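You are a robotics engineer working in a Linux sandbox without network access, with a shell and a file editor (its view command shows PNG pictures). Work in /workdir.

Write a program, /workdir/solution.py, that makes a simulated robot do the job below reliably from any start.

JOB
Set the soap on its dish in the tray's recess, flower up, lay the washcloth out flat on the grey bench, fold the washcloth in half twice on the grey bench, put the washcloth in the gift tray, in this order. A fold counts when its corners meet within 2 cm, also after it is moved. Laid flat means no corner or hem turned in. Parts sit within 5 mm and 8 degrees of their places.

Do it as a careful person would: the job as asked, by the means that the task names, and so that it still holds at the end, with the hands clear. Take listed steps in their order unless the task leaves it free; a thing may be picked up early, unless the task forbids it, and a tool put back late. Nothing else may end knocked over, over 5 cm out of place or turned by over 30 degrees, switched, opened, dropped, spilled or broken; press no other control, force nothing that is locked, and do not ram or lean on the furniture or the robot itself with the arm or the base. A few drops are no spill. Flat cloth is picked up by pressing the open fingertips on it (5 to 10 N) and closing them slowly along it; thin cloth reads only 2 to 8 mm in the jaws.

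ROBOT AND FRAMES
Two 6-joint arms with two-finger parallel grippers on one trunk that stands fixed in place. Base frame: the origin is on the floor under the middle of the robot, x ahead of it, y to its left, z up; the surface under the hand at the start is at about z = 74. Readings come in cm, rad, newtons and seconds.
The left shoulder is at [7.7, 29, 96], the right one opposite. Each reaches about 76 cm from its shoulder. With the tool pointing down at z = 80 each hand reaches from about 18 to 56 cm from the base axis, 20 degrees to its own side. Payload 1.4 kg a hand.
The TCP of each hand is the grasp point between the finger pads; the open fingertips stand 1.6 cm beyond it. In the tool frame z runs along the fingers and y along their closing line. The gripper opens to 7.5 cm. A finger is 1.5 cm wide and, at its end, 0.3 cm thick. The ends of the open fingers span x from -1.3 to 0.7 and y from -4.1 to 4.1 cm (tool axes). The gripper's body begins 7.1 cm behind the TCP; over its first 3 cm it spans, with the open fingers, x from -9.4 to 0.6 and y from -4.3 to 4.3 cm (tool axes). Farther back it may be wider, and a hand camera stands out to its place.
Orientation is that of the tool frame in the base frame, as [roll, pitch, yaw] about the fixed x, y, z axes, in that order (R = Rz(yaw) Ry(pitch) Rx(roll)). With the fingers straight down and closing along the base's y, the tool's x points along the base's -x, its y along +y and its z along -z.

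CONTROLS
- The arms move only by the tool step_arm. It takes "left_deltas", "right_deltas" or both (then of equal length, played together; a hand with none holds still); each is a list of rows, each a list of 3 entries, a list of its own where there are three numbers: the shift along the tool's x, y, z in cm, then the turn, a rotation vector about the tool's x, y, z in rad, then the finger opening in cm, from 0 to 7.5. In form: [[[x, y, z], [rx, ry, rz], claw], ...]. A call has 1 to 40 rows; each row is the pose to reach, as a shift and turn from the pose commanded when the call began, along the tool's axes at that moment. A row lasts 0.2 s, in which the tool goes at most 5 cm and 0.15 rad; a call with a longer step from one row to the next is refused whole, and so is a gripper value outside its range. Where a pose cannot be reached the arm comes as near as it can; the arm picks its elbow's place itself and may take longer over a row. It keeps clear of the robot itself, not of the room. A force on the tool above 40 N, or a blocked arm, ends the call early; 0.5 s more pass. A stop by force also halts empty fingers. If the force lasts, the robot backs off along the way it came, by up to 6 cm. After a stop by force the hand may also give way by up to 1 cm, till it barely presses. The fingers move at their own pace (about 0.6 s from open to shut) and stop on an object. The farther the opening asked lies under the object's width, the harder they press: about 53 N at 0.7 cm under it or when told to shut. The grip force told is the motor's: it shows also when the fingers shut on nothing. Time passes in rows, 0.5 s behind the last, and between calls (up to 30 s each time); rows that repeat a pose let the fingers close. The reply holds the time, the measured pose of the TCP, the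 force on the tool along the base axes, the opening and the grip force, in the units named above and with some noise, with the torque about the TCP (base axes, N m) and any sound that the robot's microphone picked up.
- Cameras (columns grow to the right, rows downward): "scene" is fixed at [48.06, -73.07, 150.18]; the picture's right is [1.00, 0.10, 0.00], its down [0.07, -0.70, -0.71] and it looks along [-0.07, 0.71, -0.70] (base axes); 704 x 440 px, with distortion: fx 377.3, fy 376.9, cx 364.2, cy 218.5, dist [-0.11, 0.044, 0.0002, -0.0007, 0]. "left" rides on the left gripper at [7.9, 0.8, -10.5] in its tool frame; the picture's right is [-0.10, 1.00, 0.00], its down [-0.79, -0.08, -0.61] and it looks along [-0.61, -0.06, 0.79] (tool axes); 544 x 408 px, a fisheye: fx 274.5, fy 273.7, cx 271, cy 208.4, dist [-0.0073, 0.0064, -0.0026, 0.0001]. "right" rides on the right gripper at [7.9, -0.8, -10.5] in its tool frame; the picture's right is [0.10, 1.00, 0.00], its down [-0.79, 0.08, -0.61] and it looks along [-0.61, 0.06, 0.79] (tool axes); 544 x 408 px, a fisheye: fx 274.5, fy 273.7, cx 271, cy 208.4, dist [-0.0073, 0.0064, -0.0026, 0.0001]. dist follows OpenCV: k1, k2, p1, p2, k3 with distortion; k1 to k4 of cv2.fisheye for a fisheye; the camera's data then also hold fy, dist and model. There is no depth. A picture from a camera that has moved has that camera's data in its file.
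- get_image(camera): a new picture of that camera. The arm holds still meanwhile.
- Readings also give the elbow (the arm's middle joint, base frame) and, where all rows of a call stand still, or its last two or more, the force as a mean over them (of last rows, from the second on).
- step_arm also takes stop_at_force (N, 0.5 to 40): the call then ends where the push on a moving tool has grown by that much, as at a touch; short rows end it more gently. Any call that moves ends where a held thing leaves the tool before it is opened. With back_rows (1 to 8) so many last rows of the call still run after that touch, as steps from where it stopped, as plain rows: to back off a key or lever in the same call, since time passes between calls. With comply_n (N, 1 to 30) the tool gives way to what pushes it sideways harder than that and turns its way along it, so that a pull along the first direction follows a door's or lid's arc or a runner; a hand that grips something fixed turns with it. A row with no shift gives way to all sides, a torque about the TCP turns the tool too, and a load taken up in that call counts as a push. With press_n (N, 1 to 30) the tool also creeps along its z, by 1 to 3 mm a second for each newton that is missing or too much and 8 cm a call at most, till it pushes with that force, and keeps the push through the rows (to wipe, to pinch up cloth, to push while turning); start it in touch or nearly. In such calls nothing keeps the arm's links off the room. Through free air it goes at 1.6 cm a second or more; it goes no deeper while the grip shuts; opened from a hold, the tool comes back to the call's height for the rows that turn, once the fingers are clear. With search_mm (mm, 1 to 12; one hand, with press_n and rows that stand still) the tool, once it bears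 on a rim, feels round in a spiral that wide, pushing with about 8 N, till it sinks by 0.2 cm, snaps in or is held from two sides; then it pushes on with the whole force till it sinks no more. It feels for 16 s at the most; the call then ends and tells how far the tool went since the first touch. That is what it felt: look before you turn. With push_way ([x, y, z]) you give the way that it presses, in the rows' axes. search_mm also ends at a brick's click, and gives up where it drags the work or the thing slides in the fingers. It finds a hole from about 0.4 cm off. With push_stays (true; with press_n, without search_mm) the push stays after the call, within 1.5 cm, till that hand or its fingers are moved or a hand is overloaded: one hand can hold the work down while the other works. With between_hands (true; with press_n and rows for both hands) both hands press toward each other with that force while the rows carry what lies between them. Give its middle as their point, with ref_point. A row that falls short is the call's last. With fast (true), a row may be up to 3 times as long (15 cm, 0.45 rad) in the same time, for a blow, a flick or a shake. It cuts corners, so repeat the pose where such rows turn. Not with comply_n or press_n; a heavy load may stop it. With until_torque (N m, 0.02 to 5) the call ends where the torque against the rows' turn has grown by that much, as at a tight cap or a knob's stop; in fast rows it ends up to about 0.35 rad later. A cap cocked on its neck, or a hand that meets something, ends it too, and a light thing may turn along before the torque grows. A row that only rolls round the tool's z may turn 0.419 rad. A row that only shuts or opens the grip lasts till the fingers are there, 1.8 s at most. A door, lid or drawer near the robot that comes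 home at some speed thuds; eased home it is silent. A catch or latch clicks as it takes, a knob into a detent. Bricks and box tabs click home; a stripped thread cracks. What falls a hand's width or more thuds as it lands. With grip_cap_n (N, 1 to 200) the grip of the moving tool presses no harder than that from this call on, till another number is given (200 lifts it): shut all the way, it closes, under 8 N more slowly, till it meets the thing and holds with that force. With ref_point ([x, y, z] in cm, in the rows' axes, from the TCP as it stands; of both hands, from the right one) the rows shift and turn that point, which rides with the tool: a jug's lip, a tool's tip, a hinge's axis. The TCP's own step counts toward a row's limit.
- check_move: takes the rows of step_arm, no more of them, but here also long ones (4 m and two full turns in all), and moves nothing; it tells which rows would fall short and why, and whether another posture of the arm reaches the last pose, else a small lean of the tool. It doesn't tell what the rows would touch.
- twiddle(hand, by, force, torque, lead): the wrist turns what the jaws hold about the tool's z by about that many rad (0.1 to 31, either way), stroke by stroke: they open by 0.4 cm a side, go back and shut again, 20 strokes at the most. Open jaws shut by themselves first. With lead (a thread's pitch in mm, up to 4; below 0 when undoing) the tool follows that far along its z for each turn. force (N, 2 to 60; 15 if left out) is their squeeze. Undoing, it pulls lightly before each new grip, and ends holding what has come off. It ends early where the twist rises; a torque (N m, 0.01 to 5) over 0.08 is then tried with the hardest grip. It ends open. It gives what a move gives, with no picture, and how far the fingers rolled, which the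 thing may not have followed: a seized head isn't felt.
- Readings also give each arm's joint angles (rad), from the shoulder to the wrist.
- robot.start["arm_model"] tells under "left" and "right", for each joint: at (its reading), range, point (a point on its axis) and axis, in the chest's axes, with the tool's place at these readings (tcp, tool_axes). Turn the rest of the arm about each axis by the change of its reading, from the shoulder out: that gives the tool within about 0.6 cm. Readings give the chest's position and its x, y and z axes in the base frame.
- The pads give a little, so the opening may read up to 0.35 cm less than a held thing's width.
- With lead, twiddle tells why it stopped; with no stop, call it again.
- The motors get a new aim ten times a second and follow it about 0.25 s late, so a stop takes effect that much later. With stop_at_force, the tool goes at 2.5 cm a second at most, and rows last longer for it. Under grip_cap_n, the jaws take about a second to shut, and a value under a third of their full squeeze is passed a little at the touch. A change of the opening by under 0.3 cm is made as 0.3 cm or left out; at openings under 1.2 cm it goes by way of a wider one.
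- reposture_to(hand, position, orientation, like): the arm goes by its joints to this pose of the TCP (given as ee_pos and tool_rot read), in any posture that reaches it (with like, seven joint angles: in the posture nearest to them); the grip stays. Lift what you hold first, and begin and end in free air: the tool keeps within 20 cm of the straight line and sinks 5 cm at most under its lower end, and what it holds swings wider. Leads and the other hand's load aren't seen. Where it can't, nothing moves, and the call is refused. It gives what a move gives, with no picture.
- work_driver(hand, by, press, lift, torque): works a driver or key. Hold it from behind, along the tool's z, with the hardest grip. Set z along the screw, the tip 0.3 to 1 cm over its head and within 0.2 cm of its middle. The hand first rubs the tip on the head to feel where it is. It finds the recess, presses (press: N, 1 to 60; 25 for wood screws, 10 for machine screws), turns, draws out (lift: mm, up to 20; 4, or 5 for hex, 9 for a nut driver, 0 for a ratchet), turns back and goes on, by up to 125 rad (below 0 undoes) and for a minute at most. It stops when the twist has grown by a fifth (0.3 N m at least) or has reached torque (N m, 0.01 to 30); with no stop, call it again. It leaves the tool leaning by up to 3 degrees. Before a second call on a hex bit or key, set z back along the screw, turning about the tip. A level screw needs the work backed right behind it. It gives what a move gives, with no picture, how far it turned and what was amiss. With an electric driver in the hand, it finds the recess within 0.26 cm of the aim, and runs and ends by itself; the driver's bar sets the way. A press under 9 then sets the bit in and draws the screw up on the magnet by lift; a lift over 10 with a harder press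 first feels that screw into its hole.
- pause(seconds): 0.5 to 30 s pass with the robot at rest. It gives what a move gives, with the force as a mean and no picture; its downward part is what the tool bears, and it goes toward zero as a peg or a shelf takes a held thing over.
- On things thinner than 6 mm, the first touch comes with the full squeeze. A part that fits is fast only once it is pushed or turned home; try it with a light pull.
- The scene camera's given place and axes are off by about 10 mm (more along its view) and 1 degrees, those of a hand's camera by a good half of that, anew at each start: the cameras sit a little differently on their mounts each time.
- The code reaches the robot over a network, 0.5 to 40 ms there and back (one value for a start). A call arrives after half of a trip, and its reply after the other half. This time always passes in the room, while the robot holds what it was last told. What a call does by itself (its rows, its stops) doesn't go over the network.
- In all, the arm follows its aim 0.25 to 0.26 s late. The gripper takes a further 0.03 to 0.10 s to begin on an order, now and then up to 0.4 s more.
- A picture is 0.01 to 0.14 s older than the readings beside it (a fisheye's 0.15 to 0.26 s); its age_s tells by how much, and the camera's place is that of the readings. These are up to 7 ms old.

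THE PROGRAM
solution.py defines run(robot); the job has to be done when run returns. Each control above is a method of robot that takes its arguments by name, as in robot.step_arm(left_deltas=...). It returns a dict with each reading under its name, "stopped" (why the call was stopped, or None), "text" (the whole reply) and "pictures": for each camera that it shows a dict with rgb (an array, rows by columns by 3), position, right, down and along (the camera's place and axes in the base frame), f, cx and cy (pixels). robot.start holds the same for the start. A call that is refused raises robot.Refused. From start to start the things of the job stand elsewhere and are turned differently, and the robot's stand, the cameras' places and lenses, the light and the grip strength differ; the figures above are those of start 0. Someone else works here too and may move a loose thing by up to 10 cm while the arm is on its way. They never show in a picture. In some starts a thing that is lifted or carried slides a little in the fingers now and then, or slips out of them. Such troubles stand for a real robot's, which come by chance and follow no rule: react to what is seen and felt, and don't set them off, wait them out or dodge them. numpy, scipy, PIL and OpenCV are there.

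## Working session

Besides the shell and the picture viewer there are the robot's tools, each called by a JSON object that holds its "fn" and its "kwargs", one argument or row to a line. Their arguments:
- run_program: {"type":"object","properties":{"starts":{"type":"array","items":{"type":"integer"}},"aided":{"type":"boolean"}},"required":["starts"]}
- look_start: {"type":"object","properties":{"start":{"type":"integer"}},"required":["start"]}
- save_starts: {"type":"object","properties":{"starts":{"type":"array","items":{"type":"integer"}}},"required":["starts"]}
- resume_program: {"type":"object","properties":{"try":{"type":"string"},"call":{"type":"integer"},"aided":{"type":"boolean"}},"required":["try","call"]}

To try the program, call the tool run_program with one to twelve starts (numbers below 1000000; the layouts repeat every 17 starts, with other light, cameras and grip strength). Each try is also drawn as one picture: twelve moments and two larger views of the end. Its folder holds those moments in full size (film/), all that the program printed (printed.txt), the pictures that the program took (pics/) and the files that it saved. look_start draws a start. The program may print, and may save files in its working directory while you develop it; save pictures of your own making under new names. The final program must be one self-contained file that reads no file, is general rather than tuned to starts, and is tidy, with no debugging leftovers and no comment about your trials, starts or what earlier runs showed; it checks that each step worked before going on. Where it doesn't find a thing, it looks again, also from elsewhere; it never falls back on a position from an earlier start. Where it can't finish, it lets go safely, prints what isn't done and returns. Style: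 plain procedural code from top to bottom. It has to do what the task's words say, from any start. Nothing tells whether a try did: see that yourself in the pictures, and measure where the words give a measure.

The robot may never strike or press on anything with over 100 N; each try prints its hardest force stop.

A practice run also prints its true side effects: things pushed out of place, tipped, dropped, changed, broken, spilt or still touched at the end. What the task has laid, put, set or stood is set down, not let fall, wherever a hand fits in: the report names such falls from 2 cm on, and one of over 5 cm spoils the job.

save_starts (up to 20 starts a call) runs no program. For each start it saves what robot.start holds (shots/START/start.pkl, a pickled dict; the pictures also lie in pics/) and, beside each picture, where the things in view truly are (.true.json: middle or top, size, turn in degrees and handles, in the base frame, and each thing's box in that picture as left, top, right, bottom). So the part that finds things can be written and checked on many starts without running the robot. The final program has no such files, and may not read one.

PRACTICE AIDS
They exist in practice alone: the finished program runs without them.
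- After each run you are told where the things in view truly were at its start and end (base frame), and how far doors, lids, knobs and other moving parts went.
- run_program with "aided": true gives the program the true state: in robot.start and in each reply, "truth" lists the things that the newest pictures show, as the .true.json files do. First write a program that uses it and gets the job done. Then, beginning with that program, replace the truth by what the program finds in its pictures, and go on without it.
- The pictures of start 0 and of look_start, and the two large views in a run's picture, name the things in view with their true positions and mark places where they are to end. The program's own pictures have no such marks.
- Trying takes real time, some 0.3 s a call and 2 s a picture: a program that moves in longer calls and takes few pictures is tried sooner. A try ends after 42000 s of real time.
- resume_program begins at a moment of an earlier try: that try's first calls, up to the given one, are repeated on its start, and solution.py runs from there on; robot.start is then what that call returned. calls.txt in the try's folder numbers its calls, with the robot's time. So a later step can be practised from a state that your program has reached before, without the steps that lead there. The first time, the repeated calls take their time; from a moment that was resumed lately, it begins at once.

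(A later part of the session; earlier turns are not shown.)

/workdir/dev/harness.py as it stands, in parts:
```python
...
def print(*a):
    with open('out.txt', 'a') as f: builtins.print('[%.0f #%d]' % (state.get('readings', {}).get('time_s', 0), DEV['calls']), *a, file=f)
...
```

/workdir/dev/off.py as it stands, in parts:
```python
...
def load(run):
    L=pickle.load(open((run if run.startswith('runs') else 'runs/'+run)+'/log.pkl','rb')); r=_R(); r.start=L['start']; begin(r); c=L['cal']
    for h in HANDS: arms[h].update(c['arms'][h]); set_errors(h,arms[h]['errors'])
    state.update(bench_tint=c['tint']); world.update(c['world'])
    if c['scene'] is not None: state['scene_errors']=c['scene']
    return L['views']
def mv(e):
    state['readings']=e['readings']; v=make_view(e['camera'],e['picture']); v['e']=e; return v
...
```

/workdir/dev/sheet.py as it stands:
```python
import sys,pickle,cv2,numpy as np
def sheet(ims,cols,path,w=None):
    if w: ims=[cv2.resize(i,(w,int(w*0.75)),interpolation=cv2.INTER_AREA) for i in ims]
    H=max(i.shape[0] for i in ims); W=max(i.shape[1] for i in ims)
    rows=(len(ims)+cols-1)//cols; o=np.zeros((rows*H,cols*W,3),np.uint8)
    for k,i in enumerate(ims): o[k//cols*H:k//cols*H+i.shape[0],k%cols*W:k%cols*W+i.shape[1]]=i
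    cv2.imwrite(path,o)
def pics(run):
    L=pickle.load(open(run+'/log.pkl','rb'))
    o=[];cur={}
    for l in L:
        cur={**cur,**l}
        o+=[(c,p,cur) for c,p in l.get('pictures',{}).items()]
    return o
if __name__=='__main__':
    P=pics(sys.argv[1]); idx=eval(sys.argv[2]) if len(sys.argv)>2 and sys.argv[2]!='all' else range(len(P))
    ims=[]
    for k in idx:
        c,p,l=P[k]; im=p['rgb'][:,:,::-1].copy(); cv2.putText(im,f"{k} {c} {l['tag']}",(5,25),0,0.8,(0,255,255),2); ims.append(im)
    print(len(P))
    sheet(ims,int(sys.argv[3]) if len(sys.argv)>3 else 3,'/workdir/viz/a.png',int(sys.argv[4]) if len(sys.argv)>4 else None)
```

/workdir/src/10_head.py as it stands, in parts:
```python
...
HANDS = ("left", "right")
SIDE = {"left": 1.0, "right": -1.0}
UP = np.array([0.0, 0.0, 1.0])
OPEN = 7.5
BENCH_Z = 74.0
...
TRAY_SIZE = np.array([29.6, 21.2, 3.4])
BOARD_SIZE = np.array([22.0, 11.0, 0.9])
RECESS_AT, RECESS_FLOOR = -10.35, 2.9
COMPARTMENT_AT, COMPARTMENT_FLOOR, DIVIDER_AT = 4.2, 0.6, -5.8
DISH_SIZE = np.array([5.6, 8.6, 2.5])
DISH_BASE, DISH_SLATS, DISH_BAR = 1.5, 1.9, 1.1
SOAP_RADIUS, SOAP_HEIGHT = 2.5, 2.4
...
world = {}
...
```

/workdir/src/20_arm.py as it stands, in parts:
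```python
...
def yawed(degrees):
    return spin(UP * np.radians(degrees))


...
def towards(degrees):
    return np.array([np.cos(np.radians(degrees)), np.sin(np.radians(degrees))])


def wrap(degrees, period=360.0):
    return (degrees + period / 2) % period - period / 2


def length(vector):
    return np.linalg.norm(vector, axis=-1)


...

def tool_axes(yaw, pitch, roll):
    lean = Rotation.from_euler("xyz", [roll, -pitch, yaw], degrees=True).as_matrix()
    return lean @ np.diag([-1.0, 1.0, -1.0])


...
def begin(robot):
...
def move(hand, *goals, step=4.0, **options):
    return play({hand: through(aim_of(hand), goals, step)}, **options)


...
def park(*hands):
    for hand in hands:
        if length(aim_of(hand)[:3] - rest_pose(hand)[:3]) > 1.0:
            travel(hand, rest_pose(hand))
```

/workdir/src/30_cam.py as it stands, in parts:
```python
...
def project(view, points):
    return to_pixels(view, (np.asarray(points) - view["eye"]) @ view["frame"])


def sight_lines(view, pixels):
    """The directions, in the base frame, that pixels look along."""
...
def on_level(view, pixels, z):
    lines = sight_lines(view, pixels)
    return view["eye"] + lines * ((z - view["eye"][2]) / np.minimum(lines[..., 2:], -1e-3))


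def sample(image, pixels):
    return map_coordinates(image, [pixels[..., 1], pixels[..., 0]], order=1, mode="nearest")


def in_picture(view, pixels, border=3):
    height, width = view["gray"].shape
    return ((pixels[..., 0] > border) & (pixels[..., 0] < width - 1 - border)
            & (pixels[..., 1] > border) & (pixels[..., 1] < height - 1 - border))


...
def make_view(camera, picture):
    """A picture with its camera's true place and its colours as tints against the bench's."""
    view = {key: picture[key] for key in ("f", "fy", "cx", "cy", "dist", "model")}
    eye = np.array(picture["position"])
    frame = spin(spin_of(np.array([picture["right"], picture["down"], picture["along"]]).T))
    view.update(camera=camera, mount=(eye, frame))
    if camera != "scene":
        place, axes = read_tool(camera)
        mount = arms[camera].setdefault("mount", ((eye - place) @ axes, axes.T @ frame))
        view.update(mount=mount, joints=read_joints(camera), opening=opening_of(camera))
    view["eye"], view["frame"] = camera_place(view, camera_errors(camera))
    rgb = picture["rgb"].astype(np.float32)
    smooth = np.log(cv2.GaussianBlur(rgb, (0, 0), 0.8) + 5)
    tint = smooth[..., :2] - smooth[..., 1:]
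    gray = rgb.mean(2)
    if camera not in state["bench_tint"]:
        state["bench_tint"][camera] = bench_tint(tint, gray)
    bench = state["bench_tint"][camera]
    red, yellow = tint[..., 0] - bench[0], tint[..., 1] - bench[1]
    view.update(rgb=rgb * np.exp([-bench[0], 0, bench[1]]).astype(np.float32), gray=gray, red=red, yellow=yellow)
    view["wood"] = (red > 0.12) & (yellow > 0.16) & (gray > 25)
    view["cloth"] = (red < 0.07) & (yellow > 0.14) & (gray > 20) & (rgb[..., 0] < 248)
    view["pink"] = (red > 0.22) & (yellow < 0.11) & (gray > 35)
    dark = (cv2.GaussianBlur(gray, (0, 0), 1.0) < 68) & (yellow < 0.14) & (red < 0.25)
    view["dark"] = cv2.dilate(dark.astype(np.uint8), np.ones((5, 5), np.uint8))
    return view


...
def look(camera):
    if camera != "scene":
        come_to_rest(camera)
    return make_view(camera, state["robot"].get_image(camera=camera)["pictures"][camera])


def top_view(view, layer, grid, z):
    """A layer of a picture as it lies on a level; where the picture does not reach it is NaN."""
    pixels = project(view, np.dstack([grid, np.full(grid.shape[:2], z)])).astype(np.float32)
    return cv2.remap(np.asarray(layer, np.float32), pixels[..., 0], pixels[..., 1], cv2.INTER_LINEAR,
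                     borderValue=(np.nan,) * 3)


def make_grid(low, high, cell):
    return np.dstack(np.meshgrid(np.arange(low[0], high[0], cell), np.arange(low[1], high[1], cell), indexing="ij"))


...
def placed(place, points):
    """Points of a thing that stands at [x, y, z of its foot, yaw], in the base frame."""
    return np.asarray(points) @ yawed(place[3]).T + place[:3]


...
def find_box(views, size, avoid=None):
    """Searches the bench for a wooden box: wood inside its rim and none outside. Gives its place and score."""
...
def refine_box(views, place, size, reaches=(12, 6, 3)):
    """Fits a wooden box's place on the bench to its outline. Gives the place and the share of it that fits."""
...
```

View /workdir/viz/a.png

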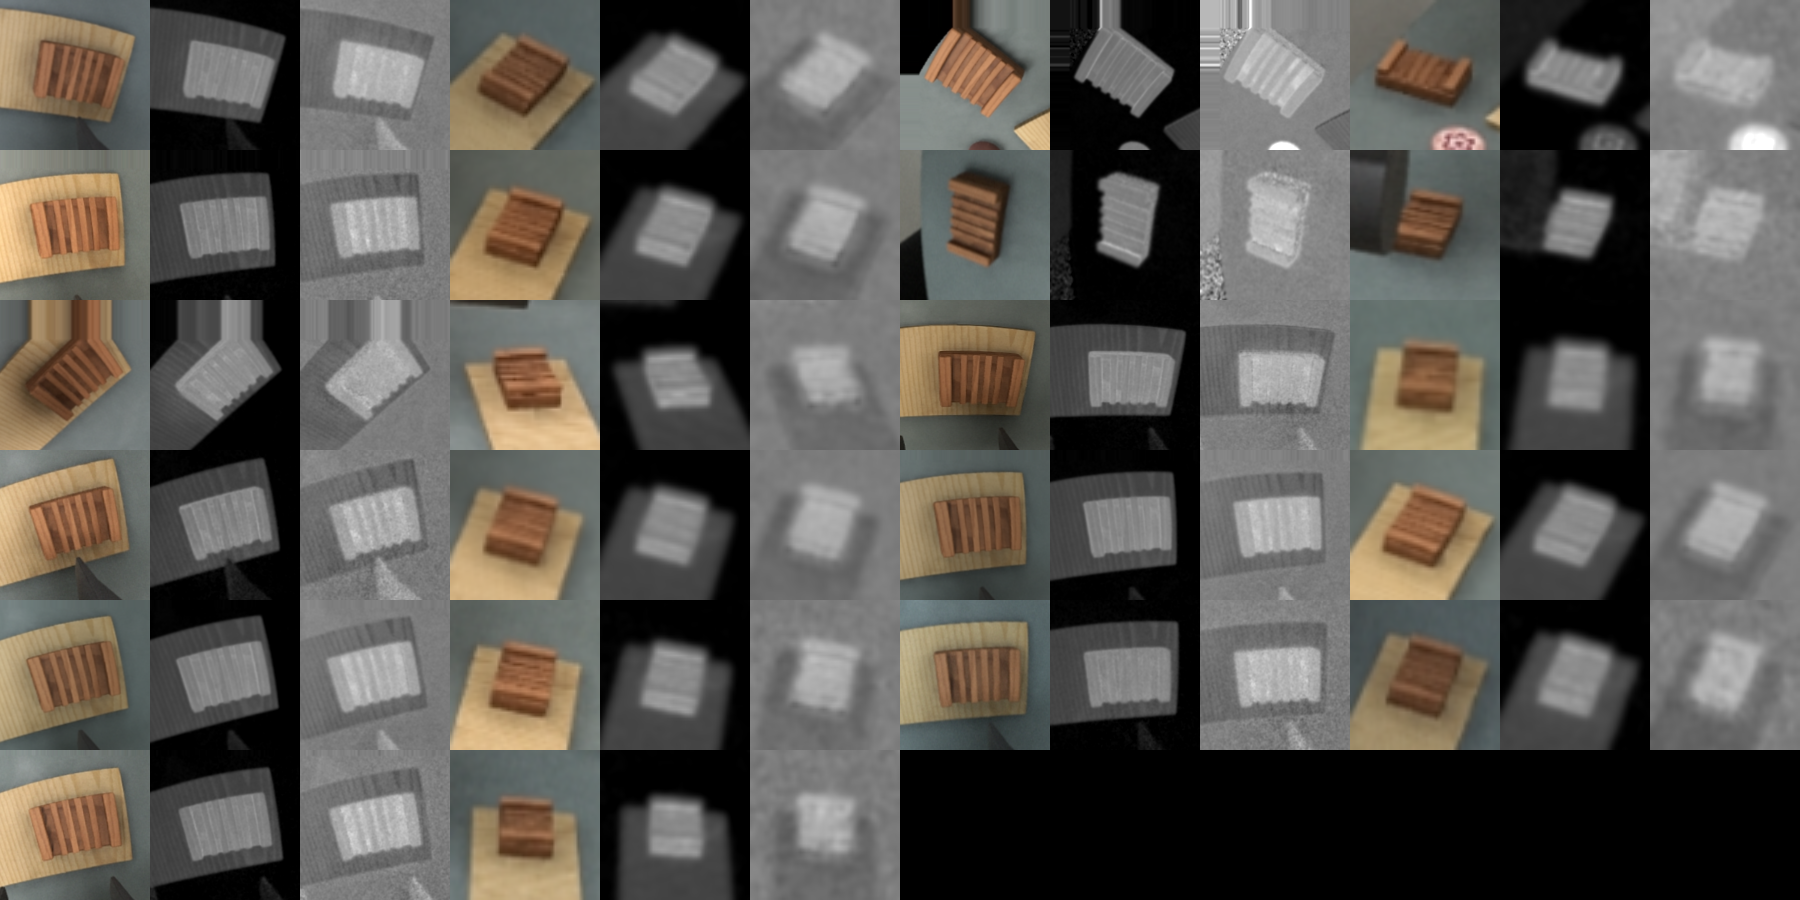

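```bash
cd /workdir && cat > dev/b2.py <<'E'
import sys; sys.path.insert(0,'/workdir/dev')
from off import *
ims=[]
for run in sorted(glob.glob('runs/00[67]*/cal.pkl'))[::2]:
    run=os.path.dirname(run); V=load(run); got=[]
    for e in V:
        t=e['truth'].get('round soap')
        if not t or 'calibrate' not in e['who']: continue
        v=mv(e); c=np.array(t['centre']); p=project(v,c)
        if in_picture(v,p,30) and (c-v['eye'])@v['frame'][:,2]>0: got.append((length(c-v['eye']),v,p,c))
    got.sort(key=lambda g:g[0]); row=[]
    for d,v,p,c in (got[0],got[-1]):
        r=int(5*v['f']/d); crop=lambda a: cv2.resize(cv2.getRectSubPix(a.astype(np.float32),(2*r,2*r),tuple(p)),(130,130))
        row+=[crop(v['e']['picture']['rgb'][:,:,::-1]).astype(np.uint8),cv2.cvtColor(np.clip(crop(v['red'])*300,0,255).astype(np.uint8),8),cv2.cvtColor(np.clip(crop(v['red']-v['yellow'])*400+128,0,255).astype(np.uint8),8)]
    ims+=row
sheet(ims,12,'viz/a.png')
ims=[]
import json
for s in range(0,17,2):
    S=pickle.load(open(f'shots/{s}/start.pkl','rb')); r=type('R',(),{})(); r.start=S; begin(r); v=make_view('scene',S['pictures']['scene'])
    g=make_grid((5,-75),(85,60),0.7)[::-1,::-1]
    a=np.nan_to_num(top_view(v,S['pictures']['scene']['rgb'][:,:,::-1].astype(np.float32),g,74)).astype(np.uint8)
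    b=np.nan_to_num(top_view(v,v['red'],g,74)); ims+=[a,cv2.cvtColor(np.clip(b*600+100,0,255).astype(np.uint8),8)]
sheet(ims,8,'viz/b.png')
a=cv2.imread('viz/a.png');b=cv2.imread('viz/b.png'); sheet([a,b],1,'viz/a.png')
E
python3 dev/b2.py
```

```text
(no output)
```

View /workdir/viz/a.png

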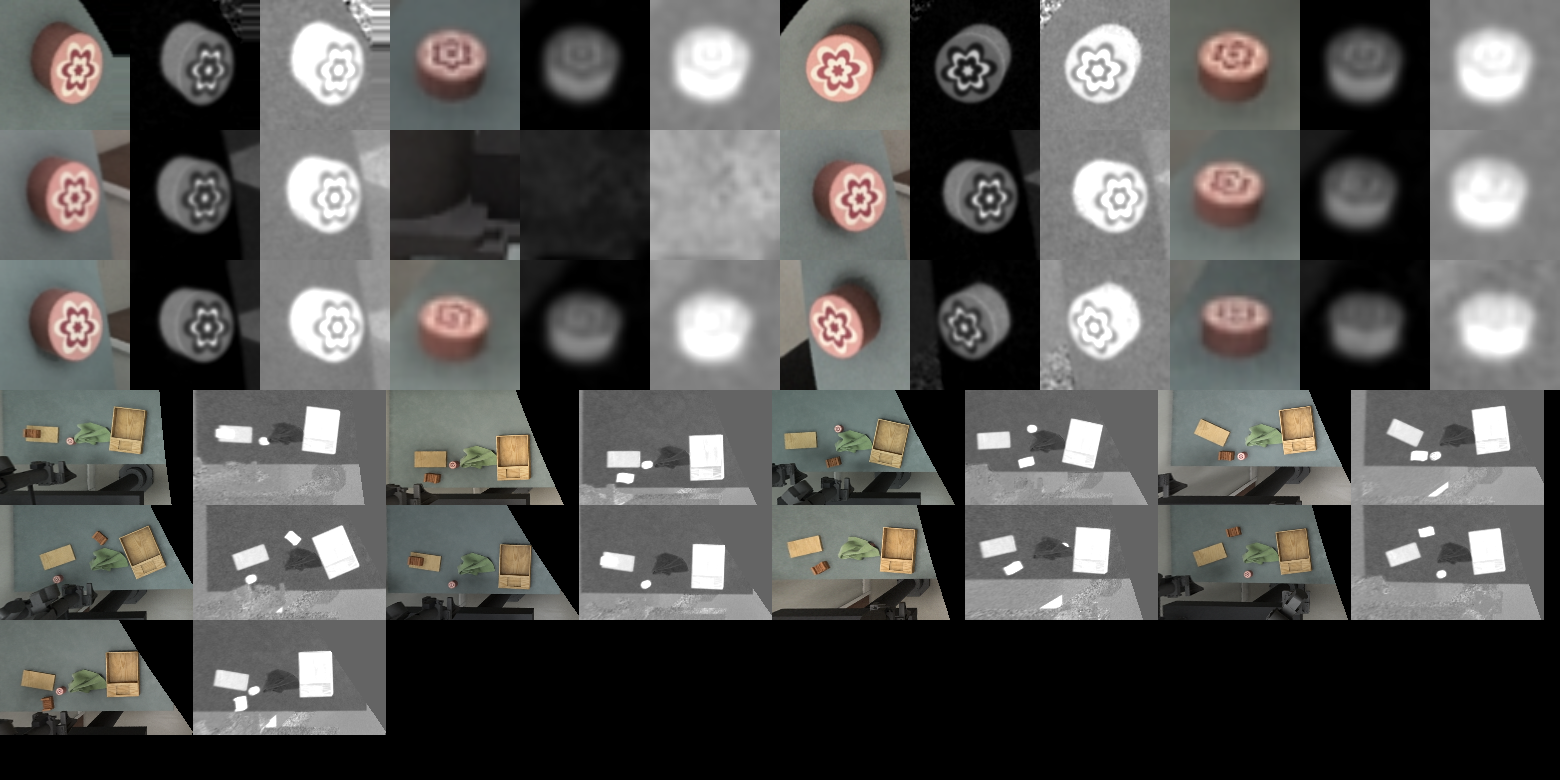

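```bash
cd /workdir && cat > dev/b3.py <<'E'
import sys; sys.path.insert(0,'/workdir/dev')
from off import *
rng=np.random.default_rng(0)
for run in sorted(glob.glob('runs/00[67]*/cal.pkl'))[::2]:
    run=os.path.dirname(run); V=load(run); D={}
    for e in V:
        if 'calibrate' not in e['who']: continue
        v=mv(e)
        for n,h in (('soap dish',(2,3.4,.5)),('round soap',(1.4,1.4,1)),('wooden gift tray',(13,9,1))):
            t=e['truth'].get(n)
            if not t: continue
            P=placed(np.r_[t['centre'],t['yaw']],rng.uniform(-1,1,(300,3))*h); p=project(v,P); ok=in_picture(v,p,20)&(sample(v['dark'],p)==0)&((P-v['eye'])@v['frame'][:,2]>3)
            D.setdefault((n[-4:],e['camera'][0]=='s'),[]).append(np.c_[sample(v['red'],p),sample(v['yellow'],p)][ok])
    print(run)
    for k in sorted(D):
        a=np.vstack(D[k])
        if len(a): print('  ',k,*[np.percentile(x,[5,50,95]) for x in (a[:,0],a[:,1],a[:,0]-.7*a[:,1])])
E
python3 dev/b3.py
```

```text
runs/006_start10
   ('dish', False) [0.42 0.46 0.51] [0.28 0.35 0.42] [0.2  0.22 0.25]
   ('dish', True) [0.45 0.47 0.5 ] [0.32 0.35 0.39] [0.21 0.22 0.23]
   ('soap', False) [0.21 0.33 0.53] [-0.03  0.04  0.06] [0.18 0.3  0.55]
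   ('soap', True) [0.3  0.34 0.41] [0.02 0.03 0.05] [0.28 0.32 0.37]
   ('tray', False) [0.23 0.29 0.34] [0.27 0.36 0.42] [0.02 0.04 0.07]
   ('tray', True) [0.24 0.29 0.32] [0.29 0.33 0.37] [0.04 0.05 0.08]
runs/006_start3
   ('dish', False) [0.4  0.46 0.52] [0.27 0.35 0.44] [0.18 0.21 0.25]
   ('dish', True) [0.44 0.47 0.51] [0.33 0.36 0.43] [0.2  0.22 0.23]
   ('soap', False) [0.12 0.29 0.52] [-0.07  0.01  0.05] [0.11 0.29 0.56]
   ('soap', True) [0.28 0.32 0.41] [0.01 0.02 0.05] [0.27 0.31 0.37]
   ('tray', False) [0.21 0.27 0.33] [0.26 0.35 0.43] [0.01 0.03 0.06]
   ('tray', True) [0.14 0.27 0.31] [0.2  0.33 0.39] [-0.    0.04  0.07]
runs/006_start9
   ('dish', False) [0.42 0.46 0.51] [0.28 0.35 0.41] [0.19 0.21 0.24]
   ('dish', True) [0.43 0.46 0.51] [0.32 0.34 0.41] [0.2  0.22 0.23]
   ('soap', False) [0.18 0.3  0.45] [-0.01  0.04  0.06] [0.15 0.27 0.45]
   ('tray', False) [0.22 0.28 0.33] [0.26 0.35 0.42] [0.01 0.03 0.06]
   ('tray', True) [0.23 0.28 0.31] [0.27 0.34 0.38] [0.02 0.04 0.06]
runs/007_start26
   ('dish', False) [0.41 0.45 0.51] [0.29 0.35 0.42] [0.18 0.21 0.24]
   ('dish', True) [0.44 0.46 0.5 ] [0.32 0.35 0.4 ] [0.2  0.22 0.23]
   ('soap', False) [0.13 0.3  0.54] [-0.07  0.04  0.06] [0.1  0.27 0.58]
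   ('soap', True) [0.28 0.33 0.43] [0.02 0.04 0.06] [0.25 0.3  0.39]
   ('tray', False) [0.21 0.27 0.32] [0.26 0.35 0.41] [0.   0.03 0.06]
   ('tray', True) [0.23 0.27 0.31] [0.27 0.32 0.38] [0.03 0.05 0.08]
runs/007_start43
   ('dish', False) [0.41 0.46 0.51] [0.27 0.35 0.41] [0.19 0.21 0.24]
   ('dish', True) [0.44 0.46 0.51] [0.32 0.34 0.4 ] [0.21 0.22 0.24]
   ('soap', False) [0.18 0.3  0.46] [-0.03  0.04  0.06] [0.15 0.28 0.47]
   ('soap', True) [0.31 0.34 0.44] [0.01 0.03 0.05] [0.29 0.33 0.4 ]
   ('tray', False) [0.22 0.28 0.33] [0.27 0.35 0.42] [0.01 0.04 0.06]
   ('tray', True) [0.24 0.28 0.31] [0.26 0.31 0.38] [0.03 0.05 0.08]
runs/007_start60
   ('dish', False) [0.4  0.46 0.52] [0.25 0.34 0.44] [0.18 0.22 0.25]
   ('dish', True) [0.43 0.46 0.51] [0.31 0.34 0.42] [0.2  0.22 0.24]
   ('soap', False) [0.19 0.33 0.53] [-0.05  0.04  0.06] [0.16 0.31 0.56]
   ('soap', True) [0.28 0.32 0.44] [0.03 0.05 0.06] [0.25 0.29 0.41]
   ('tray', False) [0.23 0.28 0.34] [0.27 0.35 0.43] [0.01 0.04 0.06]
   ('tray', True) [0.24 0.28 0.34] [0.28 0.35 0.44] [0.02 0.04 0.07]
```

```bash
cd /workdir && python3 - <<'E'
import re
s=open('src/30_cam.py').read()
s=s.replace('''    view["pink"] = (red > 0.22) & (yellow < 0.11) & (gray > 35)
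''','''    rosy = ramp(red - 0.7 * yellow, 0.08, 0.17) * (gray > 20)
    view["dish"] = rosy * ramp(yellow, 0.12, 0.24)
    view["soap"] = rosy * ramp(yellow, 0.24, 0.12) * ramp(red, 0.13, 0.22)
    view["bench"] = (np.abs(red) < 0.055) & (np.abs(yellow) < 0.09) & (gray > 30)
''')
open('src/30_cam.py','w').write(s)
s=open('src/20_arm.py').read()
s=s.replace('''def tool_axes(''','''def ramp(values, zero, one):
    return np.clip((values - zero) / (one - zero), 0.0, 1.0)


def across(vector):
    """A level direction turned a quarter turn to the left."""
    return np.array([-vector[1], vector[0]])


def tool_axes(''',1)
open('src/20_arm.py','w').write(s)
E
cat > src/45_find.py <<'E'

# ---------------------------------------------------------------- seeing the bench, the dish and the soap

MAP_CELL = 0.25
MAP = make_grid((10, -60), (80, 55), MAP_CELL)


def mapped(view, layer, z):
    """A picture's layer on the map of the bench; NaN where the robot hides it or the picture ends."""
    return top_view(view, np.where(view["dark"] > 0, np.nan, view[layer]), MAP, z)


def on_map(layer, points):
    return map_coordinates(np.asarray(layer, np.float32), np.moveaxis((np.asarray(points)[..., :2] - MAP[0, 0]) / MAP_CELL, -1, 0),
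                           order=1, mode="nearest")


def distance_to(mask):
    return cv2.distanceTransform((~mask).astype(np.uint8), cv2.DIST_L2, 5) * MAP_CELL


def beyond_box(points, place, size):
    """How far points lie outside a box's ground plan."""
    return (np.abs((np.asarray(points)[..., :2] - place[:2]) @ yawed(place[3])[:2, :2]) - size[:2] / 2).max(-1)


def on_tray(along, height):
    return np.r_[placed(world["tray"], [along, 0, height]), world["tray"][3]]


def find_front_edge(view):
    bare = np.nan_to_num(top_view(view, view["bench"], MAP, BENCH_Z)).mean(1)
    rise = gaussian_filter1d(bare, 2, order=1)
    bare_before = np.maximum.accumulate(bare)
    return MAP[np.argmax(rise * (bare_before < 0.7 * bare.max())), 0, 0]


def check_boxes():
    """Takes a picture with the fixed camera and follows the tray and the board if they have been moved."""
    view = look("scene")
    for name, size in (("tray", TRAY_SIZE), ("board", BOARD_SIZE)):
        if world[name] is None:
            continue
        place, share = refine_box([view], world[name], size, (4, 3))
        if share < 0.3:
            found, score = find_box([view], size, avoid=world["tray"] if name == "board" else None)
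            if score > 0.5:
                place, share = refine_box([view], found, size)
        if share > 0.3 and length(place[:2] - world[name][:2]) + abs(wrap(place[3] - world[name][3], 180)) / 4 > 0.6:
            world[name] = np.r_[place[:3], wrap(place[3], 180)]
    return view


def level_under(thing, place):
    """The height of what a thing at this place would stand on."""
    if beyond_box(place, world["tray"], TRAY_SIZE) < 0:
        if length(place[:2] - on_tray(RECESS_AT, 0)[:2]) < 2.0:
            return BENCH_Z + RECESS_FLOOR + DISH_SLATS * (thing == "soap")
        in_compartment = (place[:2] - world["tray"][:2]) @ towards(world["tray"][3]) > DIVIDER_AT
        return BENCH_Z + (COMPARTMENT_FLOOR if in_compartment else TRAY_SIZE[2])
    on_board = world["board"] is not None and beyond_box(place, world["board"], BOARD_SIZE) < 0
    return BENCH_Z + BOARD_SIZE[2] * on_board


def beyond_thing(thing, points, heights):
    """How far points, in a thing's own axes, lie outside its sections at these heights."""
    if thing == "soap":
        return length(points) - SOAP_RADIUS
    outside = (np.abs(points) - DISH_SIZE[:2] / 2).max(-1)
    between_bars = DISH_SIZE[1] / 2 - DISH_BAR - np.abs(points[..., 1])
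    return np.where(heights[:, None] > DISH_SLATS - 0.1, np.maximum(outside, between_bars), outside)


def fit_thing(view, thing, place, free_height=False):
    """Fits the dish's or the soap's silhouette to a picture. Gives its place and how well the two overlap."""
    top = SOAP_HEIGHT if thing == "soap" else DISH_SIZE[2]
    rim = BENCH_Z + TRAY_SIZE[2] - place[2]
    sunk = rim if 0 < rim < 0.7 and beyond_box(place, world["tray"], TRAY_SIZE) < 0 else 0.0
    heights = np.r_[np.linspace(sunk, 1.75, 5), 2.1, top]
    place = np.array(place, float)
    for blur in (0.8, 0.3, 0.0):
        middle = place[:3] + UP * top / 2
        scale = length(middle - view["eye"]) / view["f"]
        steps = np.linspace(-1, 1, 61) * (7.5 if thing == "dish" else 5.0) / scale
        pixels = project(view, middle) + np.dstack(np.meshgrid(steps, steps)).reshape(-1, 2)
        known = in_picture(view, pixels, 1) & (sample(view["dark"], pixels) == 0)
        if thing == "dish":
            known &= sample(view["soap"], pixels) < 0.3
        if known.sum() < 300 or (middle - view["eye"]) @ view["frame"][:, 2] < 3:
            return place, 0.0
        seen, lines = sample(view[thing], pixels[known]), sight_lines(view, pixels[known])
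        slants = lines[:, :2] / np.minimum(lines[:, 2:], -0.05)

        def drawn(trial):
            points = view["eye"][:2] + slants * (trial[2] + heights - view["eye"][2])[:, None, None]
            outside = beyond_thing(thing, (points - trial[:2]) @ yawed(trial[3])[:2, :2], heights).min(0)
            return 0.5 - 0.5 * np.tanh(outside / (blur + 1.2 * scale))

        free = np.array([1, 1, free_height and blur < 0.5, 10 * (thing == "dish")])
        fit = least_squares(lambda change: np.r_[drawn(place + change * free) - seen, 0.1 * change], np.zeros(4),
                            diff_step=1e-3, ftol=1e-4, max_nfev=25)
        place += fit.x * free
    return place, np.minimum(drawn(place), seen).sum() / max(np.maximum(drawn(place), seen).sum(), 100.0)


def spot_thing(view, thing):
    """The place of the dish or the soap in a picture, or None."""
    mask = (mapped(view, thing, BENCH_Z + 2.0) > 0.5) & (MAP[..., 0] > world["front"] - 3)
    mask = cv2.morphologyEx(mask.astype(np.uint8), cv2.MORPH_CLOSE, np.ones((5, 5), np.uint8))
    count, labels, stats, _ = cv2.connectedComponentsWithStats(mask)
    areas = stats[:, cv2.CC_STAT_AREA] * MAP_CELL ** 2
    fits = []
    for label in [i for i in np.argsort(-areas) if i > 0 and 8 < areas[i] < 160][:4]:
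        pixel = project(view, np.r_[MAP[labels == label].mean(0), BENCH_Z + 2.0])
        place = on_level(view, pixel, BENCH_Z + 4.5)
        if beyond_box(place, world["tray"], TRAY_SIZE) > 0:
            place = on_level(view, pixel, BENCH_Z + 1.2)
        for yaw in (0, 60, 120) if thing == "dish" else (0,):
            found, _ = fit_thing(view, thing, np.r_[place[:2], level_under(thing, place), yaw])
            fits.append(fit_thing(view, thing, np.r_[found[:2], level_under(thing, found), found[3]]))
    place, overlap = max(fits, key=lambda fit: fit[1], default=(None, 0.0))
    return place if overlap > 0.6 else None


def lookouts(hand):
    """Poses from which a hand's camera overlooks its side of the bench."""
    return [np.r_[x, y * SIDE[hand], 104, yaw * SIDE[hand], pitch, 0, OPEN]
            for x, y, yaw, pitch in ((30, 22, 0, 0), (44, 14, -10, 15), (52, 26, 0, 25))]


def find_thing(thing):
    """Looks for the dish or the soap with the fixed camera and then with the hands'. Gives its place or None."""
    park(*HANDS)
    place = spot_thing(check_boxes(), thing)
    for hand in HANDS:
        for pose in lookouts(hand):
            if place is None:
                move(hand, pose)
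                place = spot_thing(look(hand), thing)
        park(hand)
    return place


def shows_flower(view, soap):
    """Whether the soap's upper face has a pattern of light and dark."""
    patch = make_grid((-1.7, -1.7), (1.7, 1.7), 0.1)
    face = top_view(view, view["gray"], soap[:2] + patch, soap[2] + SOAP_HEIGHT)[length(patch) < 1.7]
    return np.nanpercentile(face, 10) < 0.8 * np.nanpercentile(face, 90)
E
cat > dev/b4.py <<'E'
import sys; sys.path.insert(0,'/workdir/dev')
from off import *
for run in sorted(glob.glob('runs/00[67]*/cal.pkl')):
    run=os.path.dirname(run); V=load(run); o=[]; t0=time.time(); n=0
    sc=[e for e in V if e['camera']=='scene'][0]; world['front']=find_front_edge(mv(sc)); world['tray'][3]=wrap(world['tray'][3],180)
    print(run,'front',world['front'],sc['truth']['grey bench']['top'][0]-40)
    for name,thing in (('soap dish','dish'),('round soap','soap')):
      o=[]
      for e in V[1:11]:
        t=e['truth'].get(name)
        if not t or 'calibrate' not in e['who']: continue
        v=mv(e); p=spot_thing(v,thing); n+=1
        if p is None: o.append('-'); continue
        q,s=fit_thing(v,thing,p,True)
        o.append('%s%.1f,%.1f,z%.1f%s|%.2f'%(e['camera'][0],*(p[:2]-t['centre'][:2]),q[2]-t['foot_top_z'][0],',%.0f'%wrap(p[3]-t['yaw'],180) if thing=='dish' else 'F' if shows_flower(v,p) else 'n',s))
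      print('  ',thing,*o)
    print('   %.2fs each'%((time.time()-t0)/n))
E
python3 dev/b4.py
```

```text
runs/006_start10 front 22.25 23.5
   dish s-0.1,0.1,z-7.4,1|0.93 l0.0,0.3,z-0.9,-0|0.97 l-0.2,0.4,z-0.8,-0|0.97 l-0.0,0.5,z-0.8,0|0.97 l-0.1,0.3,z-0.4,-0|0.98 l-0.0,0.3,z-0.5,-0|0.96 l-0.1,0.3,z-0.3,-1|0.97 l-0.1,0.6,z-1.0,-0|0.97 - l-0.2,0.3,z-2.3,-1|0.96
   soap s-0.3,-0.2,z1.0F|0.93 l-0.0,0.3,z0.1F|0.86 - - - l-0.3,0.4,z-0.1F|0.93 l-0.2,0.7,z-0.1F|0.96 - - l-0.1,0.1,z1.4F|0.89
   0.67s each
runs/006_start16 front 22.25 23.5
   dish s0.0,-0.1,z-3.9,2|0.96 l-0.3,0.3,z-1.4,-0|0.94 l-0.3,0.0,z-1.7,0|0.95 - - l-0.5,0.4,z-0.7,0|0.97 l-0.3,0.5,z-0.7,1|0.98 - - -
   soap s-0.1,0.1,z-0.3F|0.93 l-0.1,0.3,z-0.3F|0.71 - l-0.4,0.2,z-0.2F|0.67 l-0.2,0.2,z-0.0F|0.76 l-0.3,0.1,z-0.1F|0.90 - l-0.1,0.1,z0.4F|0.75 - l-0.2,0.1,z0.9F|0.89
   0.44s each
runs/006_start3 front 22.25 23.5
   dish s-0.0,0.0,z-11.1,2|0.93 l0.2,0.0,z-1.0,0|0.97 l0.0,0.3,z-0.8,-1|0.97 l0.1,0.2,z-0.8,-1|0.96 l0.0,0.1,z-0.4,-1|0.98 l0.1,0.1,z-0.6,-1|0.96 l0.1,0.3,z-0.6,-1|0.96 l-0.0,0.4,z-1.6,-0|0.96 - l0.1,0.1,z-2.4,-1|0.96
   soap s-0.1,-0.2,z-0.3F|0.92 - l-13.1,8.2,z11.6n|0.71 - - l-0.2,0.1,z0.1F|0.75 l-0.0,0.1,z-0.1F|0.88 - - -
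   0.66s each
runs/006_start7 front 17.25 18.5
   dish s0.2,-0.3,z-2.3,2|0.98 l0.0,0.9,z-0.9,-2|0.96 l0.1,0.3,z-1.2,0|0.99 - - l-0.1,0.8,z-0.4,0|0.97 l0.2,0.8,z-0.8,-1|0.99 - - -
   soap s0.1,0.1,z-0.6F|0.94 l0.2,0.3,z0.4F|0.95 l-33.3,24.3,z1.3n|0.96 l0.1,0.3,z0.2F|0.95 l0.1,0.1,z0.4F|0.94 l0.0,0.1,z-0.4F|0.97 l0.0,0.2,z0.3F|0.97 l0.2,0.3,z0.7F|0.93 l0.1,0.3,z0.9F|0.93 l0.1,0.4,z0.9F|0.94
   0.74s each
runs/006_start9 front 22.5 23.5
   dish s0.1,-0.3,z-7.2,-2|0.92 l0.2,-0.3,z-0.9,-0|0.97 l0.0,0.1,z-0.7,1|0.97 l0.1,-0.0,z-0.7,1|0.96 l0.1,-0.0,z-0.4,0|0.98 l0.1,-0.0,z-0.6,-0|0.97 l0.2,0.1,z-0.5,-0|0.96 l-0.0,0.3,z-1.3,-1|0.95 - l0.0,-0.1,z-2.8,-1|0.96
   soap - - l0.1,-0.1,z-0.1F|0.81 - - - l0.0,0.0,z0.3F|0.91 - - -
   0.64s each
runs/007_start0 front 32.75 33.5
   dish s0.4,0.2,z-7.2,-1|0.92 l0.1,0.6,z-0.6,0|0.96 l0.3,0.9,z-0.2,-0|0.98 l0.4,0.7,z-0.4,-0|0.97 l0.5,0.5,z-0.5,-0|0.97 l0.3,0.5,z-0.5,-0|0.94 l0.4,0.4,z-0.2,-1|0.97 l0.4,0.7,z-0.8,-1|0.96 - l0.5,0.4,z-1.4,-1|0.96
   soap s0.2,0.3,z-7.5F|0.76 l0.1,0.2,z0.7F|0.90 - l0.4,0.0,z0.7F|0.93 l0.4,0.4,z0.3F|0.94 l0.1,-0.0,z0.5F|0.97 - l0.4,0.1,z0.2F|0.82 - l0.4,-0.1,z0.8F|0.94
   0.70s each
runs/007_start26 front 22.0 23.5
   dish s-0.2,-0.0,z-6.4,2|0.92 l-0.2,0.2,z-1.3,1|0.97 l-0.3,0.3,z-0.8,0|0.97 l-0.2,0.3,z-0.9,-0|0.96 l-0.3,0.1,z-0.5,0|0.97 l-0.2,0.2,z-0.7,0|0.96 l-0.3,0.3,z-0.4,0|0.96 l-0.3,0.6,z-1.2,-1|0.97 - l-0.4,0.2,z-2.6,1|0.95
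   soap s-0.4,-0.3,z0.1F|0.92 l-0.2,0.2,z1.1F|0.74 l-0.4,0.2,z0.2F|0.85 l-0.4,0.3,z0.5F|0.73 - l-0.4,0.2,z0.2F|0.72 l-0.3,0.3,z-0.1F|0.87 - - -
   0.72s each
runs/007_start37 front 22.25 23.5
   dish s-0.0,0.1,z-9.6,1|0.93 l0.1,0.3,z-0.7,-0|0.97 l-0.0,0.5,z-0.6,-1|0.97 l0.1,0.5,z-0.7,-0|0.97 l-0.0,0.4,z-0.2,-1|0.98 l0.1,0.4,z-0.6,-1|0.96 l0.1,0.5,z-0.2,-1|0.96 l-0.0,0.8,z-0.8,-0|0.96 - l0.1,0.4,z-2.1,-1|0.96
   soap s-0.2,-0.2,z-0.2F|0.91 l0.0,0.3,z-0.2F|0.84 l-13.9,9.5,z9.3n|0.78 - - l-0.2,0.4,z0.3F|0.83 l-0.2,0.3,z0.3F|0.96 - - -
   0.64s each
runs/007_start43 front 22.5 23.5
   dish s0.1,-0.3,z-5.4,1|0.91 l0.1,-0.1,z-1.0,-0|0.97 l-0.1,0.1,z-0.8,1|0.97 l0.0,0.1,z-0.7,1|0.96 l-0.0,-0.1,z-0.3,0|0.98 l0.0,0.0,z-0.6,-0|0.97 l-0.0,0.1,z-0.4,0|0.96 l-0.0,0.4,z-1.2,-2|0.97 - l-0.1,0.0,z-2.4,0|0.96
   soap s0.1,-0.5,z0.2F|0.92 - l-0.2,-0.0,z0.0F|0.87 - - - l0.0,0.1,z-0.2F|0.89 - - -
   0.75s each
runs/007_start54 front 22.25 23.5
   dish s0.1,-0.0,z-6.5,0|0.92 l0.2,0.4,z-0.8,-0|0.96 l0.0,0.5,z-0.6,0|0.97 l0.1,0.4,z-0.6,0|0.96 l0.1,0.3,z-0.3,-1|0.98 l0.2,0.3,z-0.6,-1|0.96 l0.1,0.3,z-0.4,-1|0.95 l0.1,0.7,z-0.9,-0|0.97 - l0.1,0.4,z-2.1,-0|0.96
   soap s-0.1,-0.1,z1.8F|0.91 l0.1,0.3,z0.6F|0.88 - - - l-0.2,0.2,z0.4F|0.86 l-0.0,0.3,z0.2F|0.96 - - -
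   0.65s each
runs/007_start60 front 22.25 23.5
   dish s0.1,-0.2,z-7.1,-1|0.92 l0.1,0.3,z-0.9,-0|0.97 l-0.0,0.2,z-0.5,0|0.97 l0.1,0.3,z-0.6,-0|0.96 l-0.0,0.2,z-0.4,0|0.97 l0.0,0.1,z-0.5,-0|0.95 l0.0,0.3,z-0.5,-0|0.95 l0.0,0.5,z-1.0,0|0.97 - l-0.1,0.2,z-2.2,-1|0.95
   soap s0.1,-0.2,z-0.3F|0.92 - l-0.2,0.2,z0.1F|0.90 - - l-0.2,0.2,z0.0F|0.72 l-0.0,0.3,z-0.0F|0.89 - - -
   0.74s each
```

```bash
cd /workdir && python3 - <<'E'
s=open('src/30_cam.py').read()
s=s.replace('''    rosy = ramp(red - 0.7 * yellow, 0.08, 0.17) * (gray > 20)
    view["dish"] = rosy * ramp(yellow, 0.12, 0.24)
    view["soap"] = rosy * ramp(yellow, 0.24, 0.12) * ramp(red, 0.13, 0.22)
''','''    rosy = ramp(red - 0.7 * yellow, 0.08, 0.16) * (gray > 20)
    view["dish"] = np.minimum(rosy, ramp(yellow, 0.11, 0.22))
    view["soap"] = np.min([rosy, ramp(yellow, 0.24, 0.12), ramp(red, 0.13, 0.22)], 0)
''')
open('src/30_cam.py','w').write(s)
s=open('src/45_find.py').read()
s=s.replace('''    rise = gaussian_filter1d(bare, 2, order=1)
    bare_before = np.maximum.accumulate(bare)
    return MAP[np.argmax(rise * (bare_before < 0.7 * bare.max())), 0, 0]
''','''    rise = gaussian_filter1d(bare, 3, order=1)
    return MAP[np.argmax(rise * (MAP[:, 0, 0] < world["tray"][0] - 12)), 0, 0]
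''')
s=s.replace('''        seen, lines = sample(view[thing], pixels[known]), sight_lines(view, pixels[known])
''','''        seen = cv2.morphologyEx(sample(view[thing], pixels).reshape(61, 61), cv2.MORPH_CLOSE, np.ones((5, 5))).ravel()
        seen, lines = seen[known], sight_lines(view, pixels[known])
''') 
s=s.replace('''(MAP[..., 0] > world["front"] - 3)''','''(MAP[..., 0] > world["front"] - 1)''')
s=s.replace('''    place, overlap = max(fits, key=lambda fit: fit[1], default=(None, 0.0))
    return place if overlap > 0.6 else None''','''    fits = [fit for fit in fits if fit[1] > 0.7 and fit[0][0] > world["front"]]
    return max(fits, key=lambda fit: fit[1])[0] if fits else None''')
s=s.replace('''        seen = cv2.morphologyEx(sample(view[thing], pixels).reshape(61, 61), cv2.MORPH_CLOSE, np.ones((5, 5))).ravel()
''','''        seen = sample(view[thing], pixels)
        if thing == "soap":
            seen = cv2.morphologyEx(seen.reshape(61, 61), cv2.MORPH_CLOSE, np.ones((5, 5))).ravel()
''')
open('src/45_find.py','w').write(s)
E
python3 dev/b4.py 2>&1 | head -16 | cut -c1-260; sed -n 1,60p /workdir/shots/0/pics/*scene*.true.json | grep -A12 "grey bench" | head -5; python3 -c "
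import json,glob
d=json.load(open(glob.glob('/workdir/shots/3/pics/*scene*.true.json')[0])); d=d['things'] if isinstance(d,dict) else d
print([x for x in d if 'bench' in x['name']])"
```

```text
runs/006_start10 front 22.25 23.5
   dish s-0.1,0.1,z-6.2,1|0.92 l0.0,0.3,z-0.8,-0|0.97 l-0.2,0.4,z-0.7,-0|0.97 l-0.0,0.5,z-0.7,0|0.97 l-0.1,0.3,z-0.4,-0|0.98 l-0.0,0.3,z-0.5,-0|0.96 l-0.1,0.3,z-0.3,-1|0.98 l-0.1,0.6,z-0.9,-0|0.97 - l-0.2,0.3,z-1.9,-1|0.96
   soap s-0.3,-0.2,z1.2F|0.93 l-0.0,0.3,z0.2F|0.97 - - - l-0.3,0.4,z0.0F|0.99 l-0.2,0.7,z-0.1F|0.96 - - l-0.1,0.1,z1.4F|0.95
   0.67s each
runs/006_start16 front 22.25 23.5
   dish s-0.1,-0.0,z-2.6,1|0.96 l-0.3,0.3,z-1.1,-0|0.97 l-0.3,0.1,z-1.6,0|0.96 - - l-0.4,0.3,z-0.6,0|0.99 l-0.3,0.4,z-0.7,1|0.99 - - -
   soap s-0.1,0.1,z-0.1F|0.94 l-0.1,0.3,z-0.2F|0.95 - l-0.4,0.2,z-0.2F|0.97 l-0.2,0.2,z0.0F|0.97 l-0.3,0.1,z-0.1F|0.97 - l-0.1,0.1,z0.4F|0.98 - l-0.2,0.1,z1.0F|0.95
   0.47s each
runs/006_start3 front 22.5 23.5
   dish s0.0,0.0,z-9.7,1|0.92 l0.2,0.0,z-0.9,0|0.97 l0.0,0.3,z-0.7,-0|0.97 l0.1,0.2,z-0.7,-1|0.96 l0.0,0.1,z-0.3,-1|0.98 l0.1,0.1,z-0.6,-1|0.96 l0.1,0.3,z-0.5,-1|0.97 l-0.0,0.4,z-1.6,-0|0.96 - l0.1,0.1,z-2.1,-1|0.96
   soap s-0.1,-0.2,z0.1F|0.92 - - - - l-0.2,0.1,z0.1F|0.98 l-0.0,0.1,z-0.1F|0.97 - - -
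   0.62s each
runs/006_start7 front 17.25 18.5
   dish s0.2,-0.1,z-1.4,1|0.98 l0.0,0.8,z-0.8,-1|0.98 l0.1,0.4,z-0.9,0|0.99 - - l-0.1,0.8,z-0.3,-0|0.99 l0.2,0.8,z-0.7,-1|0.99 - - -
   soap s0.1,0.1,z-0.3F|0.94 l0.2,0.3,z0.4F|0.96 - l0.1,0.3,z0.3F|0.97 l0.1,0.1,z0.4F|0.97 l0.0,0.1,z-0.4F|0.98 l0.0,0.2,z0.4F|0.97 l0.2,0.3,z0.7F|0.99 l0.1,0.3,z1.0F|0.98 l0.1,0.4,z1.0F|0.94
   0.76s each
{"time_s": 0.0, "things": [{"name": "wooden gift tray", "centre": [55.9, -31.4, 75.7], "size": [29.6, 21.2, 3.4], "yaw": 173.0, "tilt": 0, "foot_top_z": [74.0, 77.4], "box": [341, 271, 490, 391]}, {"name": "soap dish", "centre": [54.0, 34.5, 76.1], "size": [5.6, 8.6, 2.5], "yaw": -3.0, "tilt": 0, "foot_top_z": [74.9, 77.4], "box": [404, 140, 423, 162]}, {"name": "round soap", "centre": [48.8, 8.3, 75.2], "size": [5.0, 5.0, 2.4], "yaw": -11.0, "tilt": 0, "foot_top_z": [74.0, 76.4], "box": [387, 195, 403, 211]}, {"name": "washcloth", "centre": [52.7, -4.7, 76.4], "corners": [[57.0, -16.8, 75.9], [60.1, 2.3, 76.5], [51.7, 5.4, 75.7], [49.0, -19.6, 75.3]], "top_z": 80.5, "own_corners": [[55.6, 1.1, 74.3], [46.8, -4.0, 74.3], [49.0, -19.6, 75.3], [58.9, 1.4, 74.3]], "lies_open": 0.31, "box": [382, 208, 441, 281]}, {"name": "grey bench", "top": [73.5, -3.5, 74.0], "size": [122.0, 80.0], "yaw": -90.0}, {"name": "gift tray", "top": [60.1, -31.9, 74.6], "size": [19.6, 19.6], "yaw": 173.0}, {"name": "dish board", "centre": [53.7, 29.5, 74.4], "size": [22.0, 11.0, 0.9], "yaw": -93.0, "tilt": 0, "foot_top_z": [74.0, 74.9], "box": [393, 143, 430, 186]}]}
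[{'name': 'grey bench', 'top': [63.5, -3.5, 74.0], 'size': [122.0, 80.0], 'yaw': -90.0}]
```

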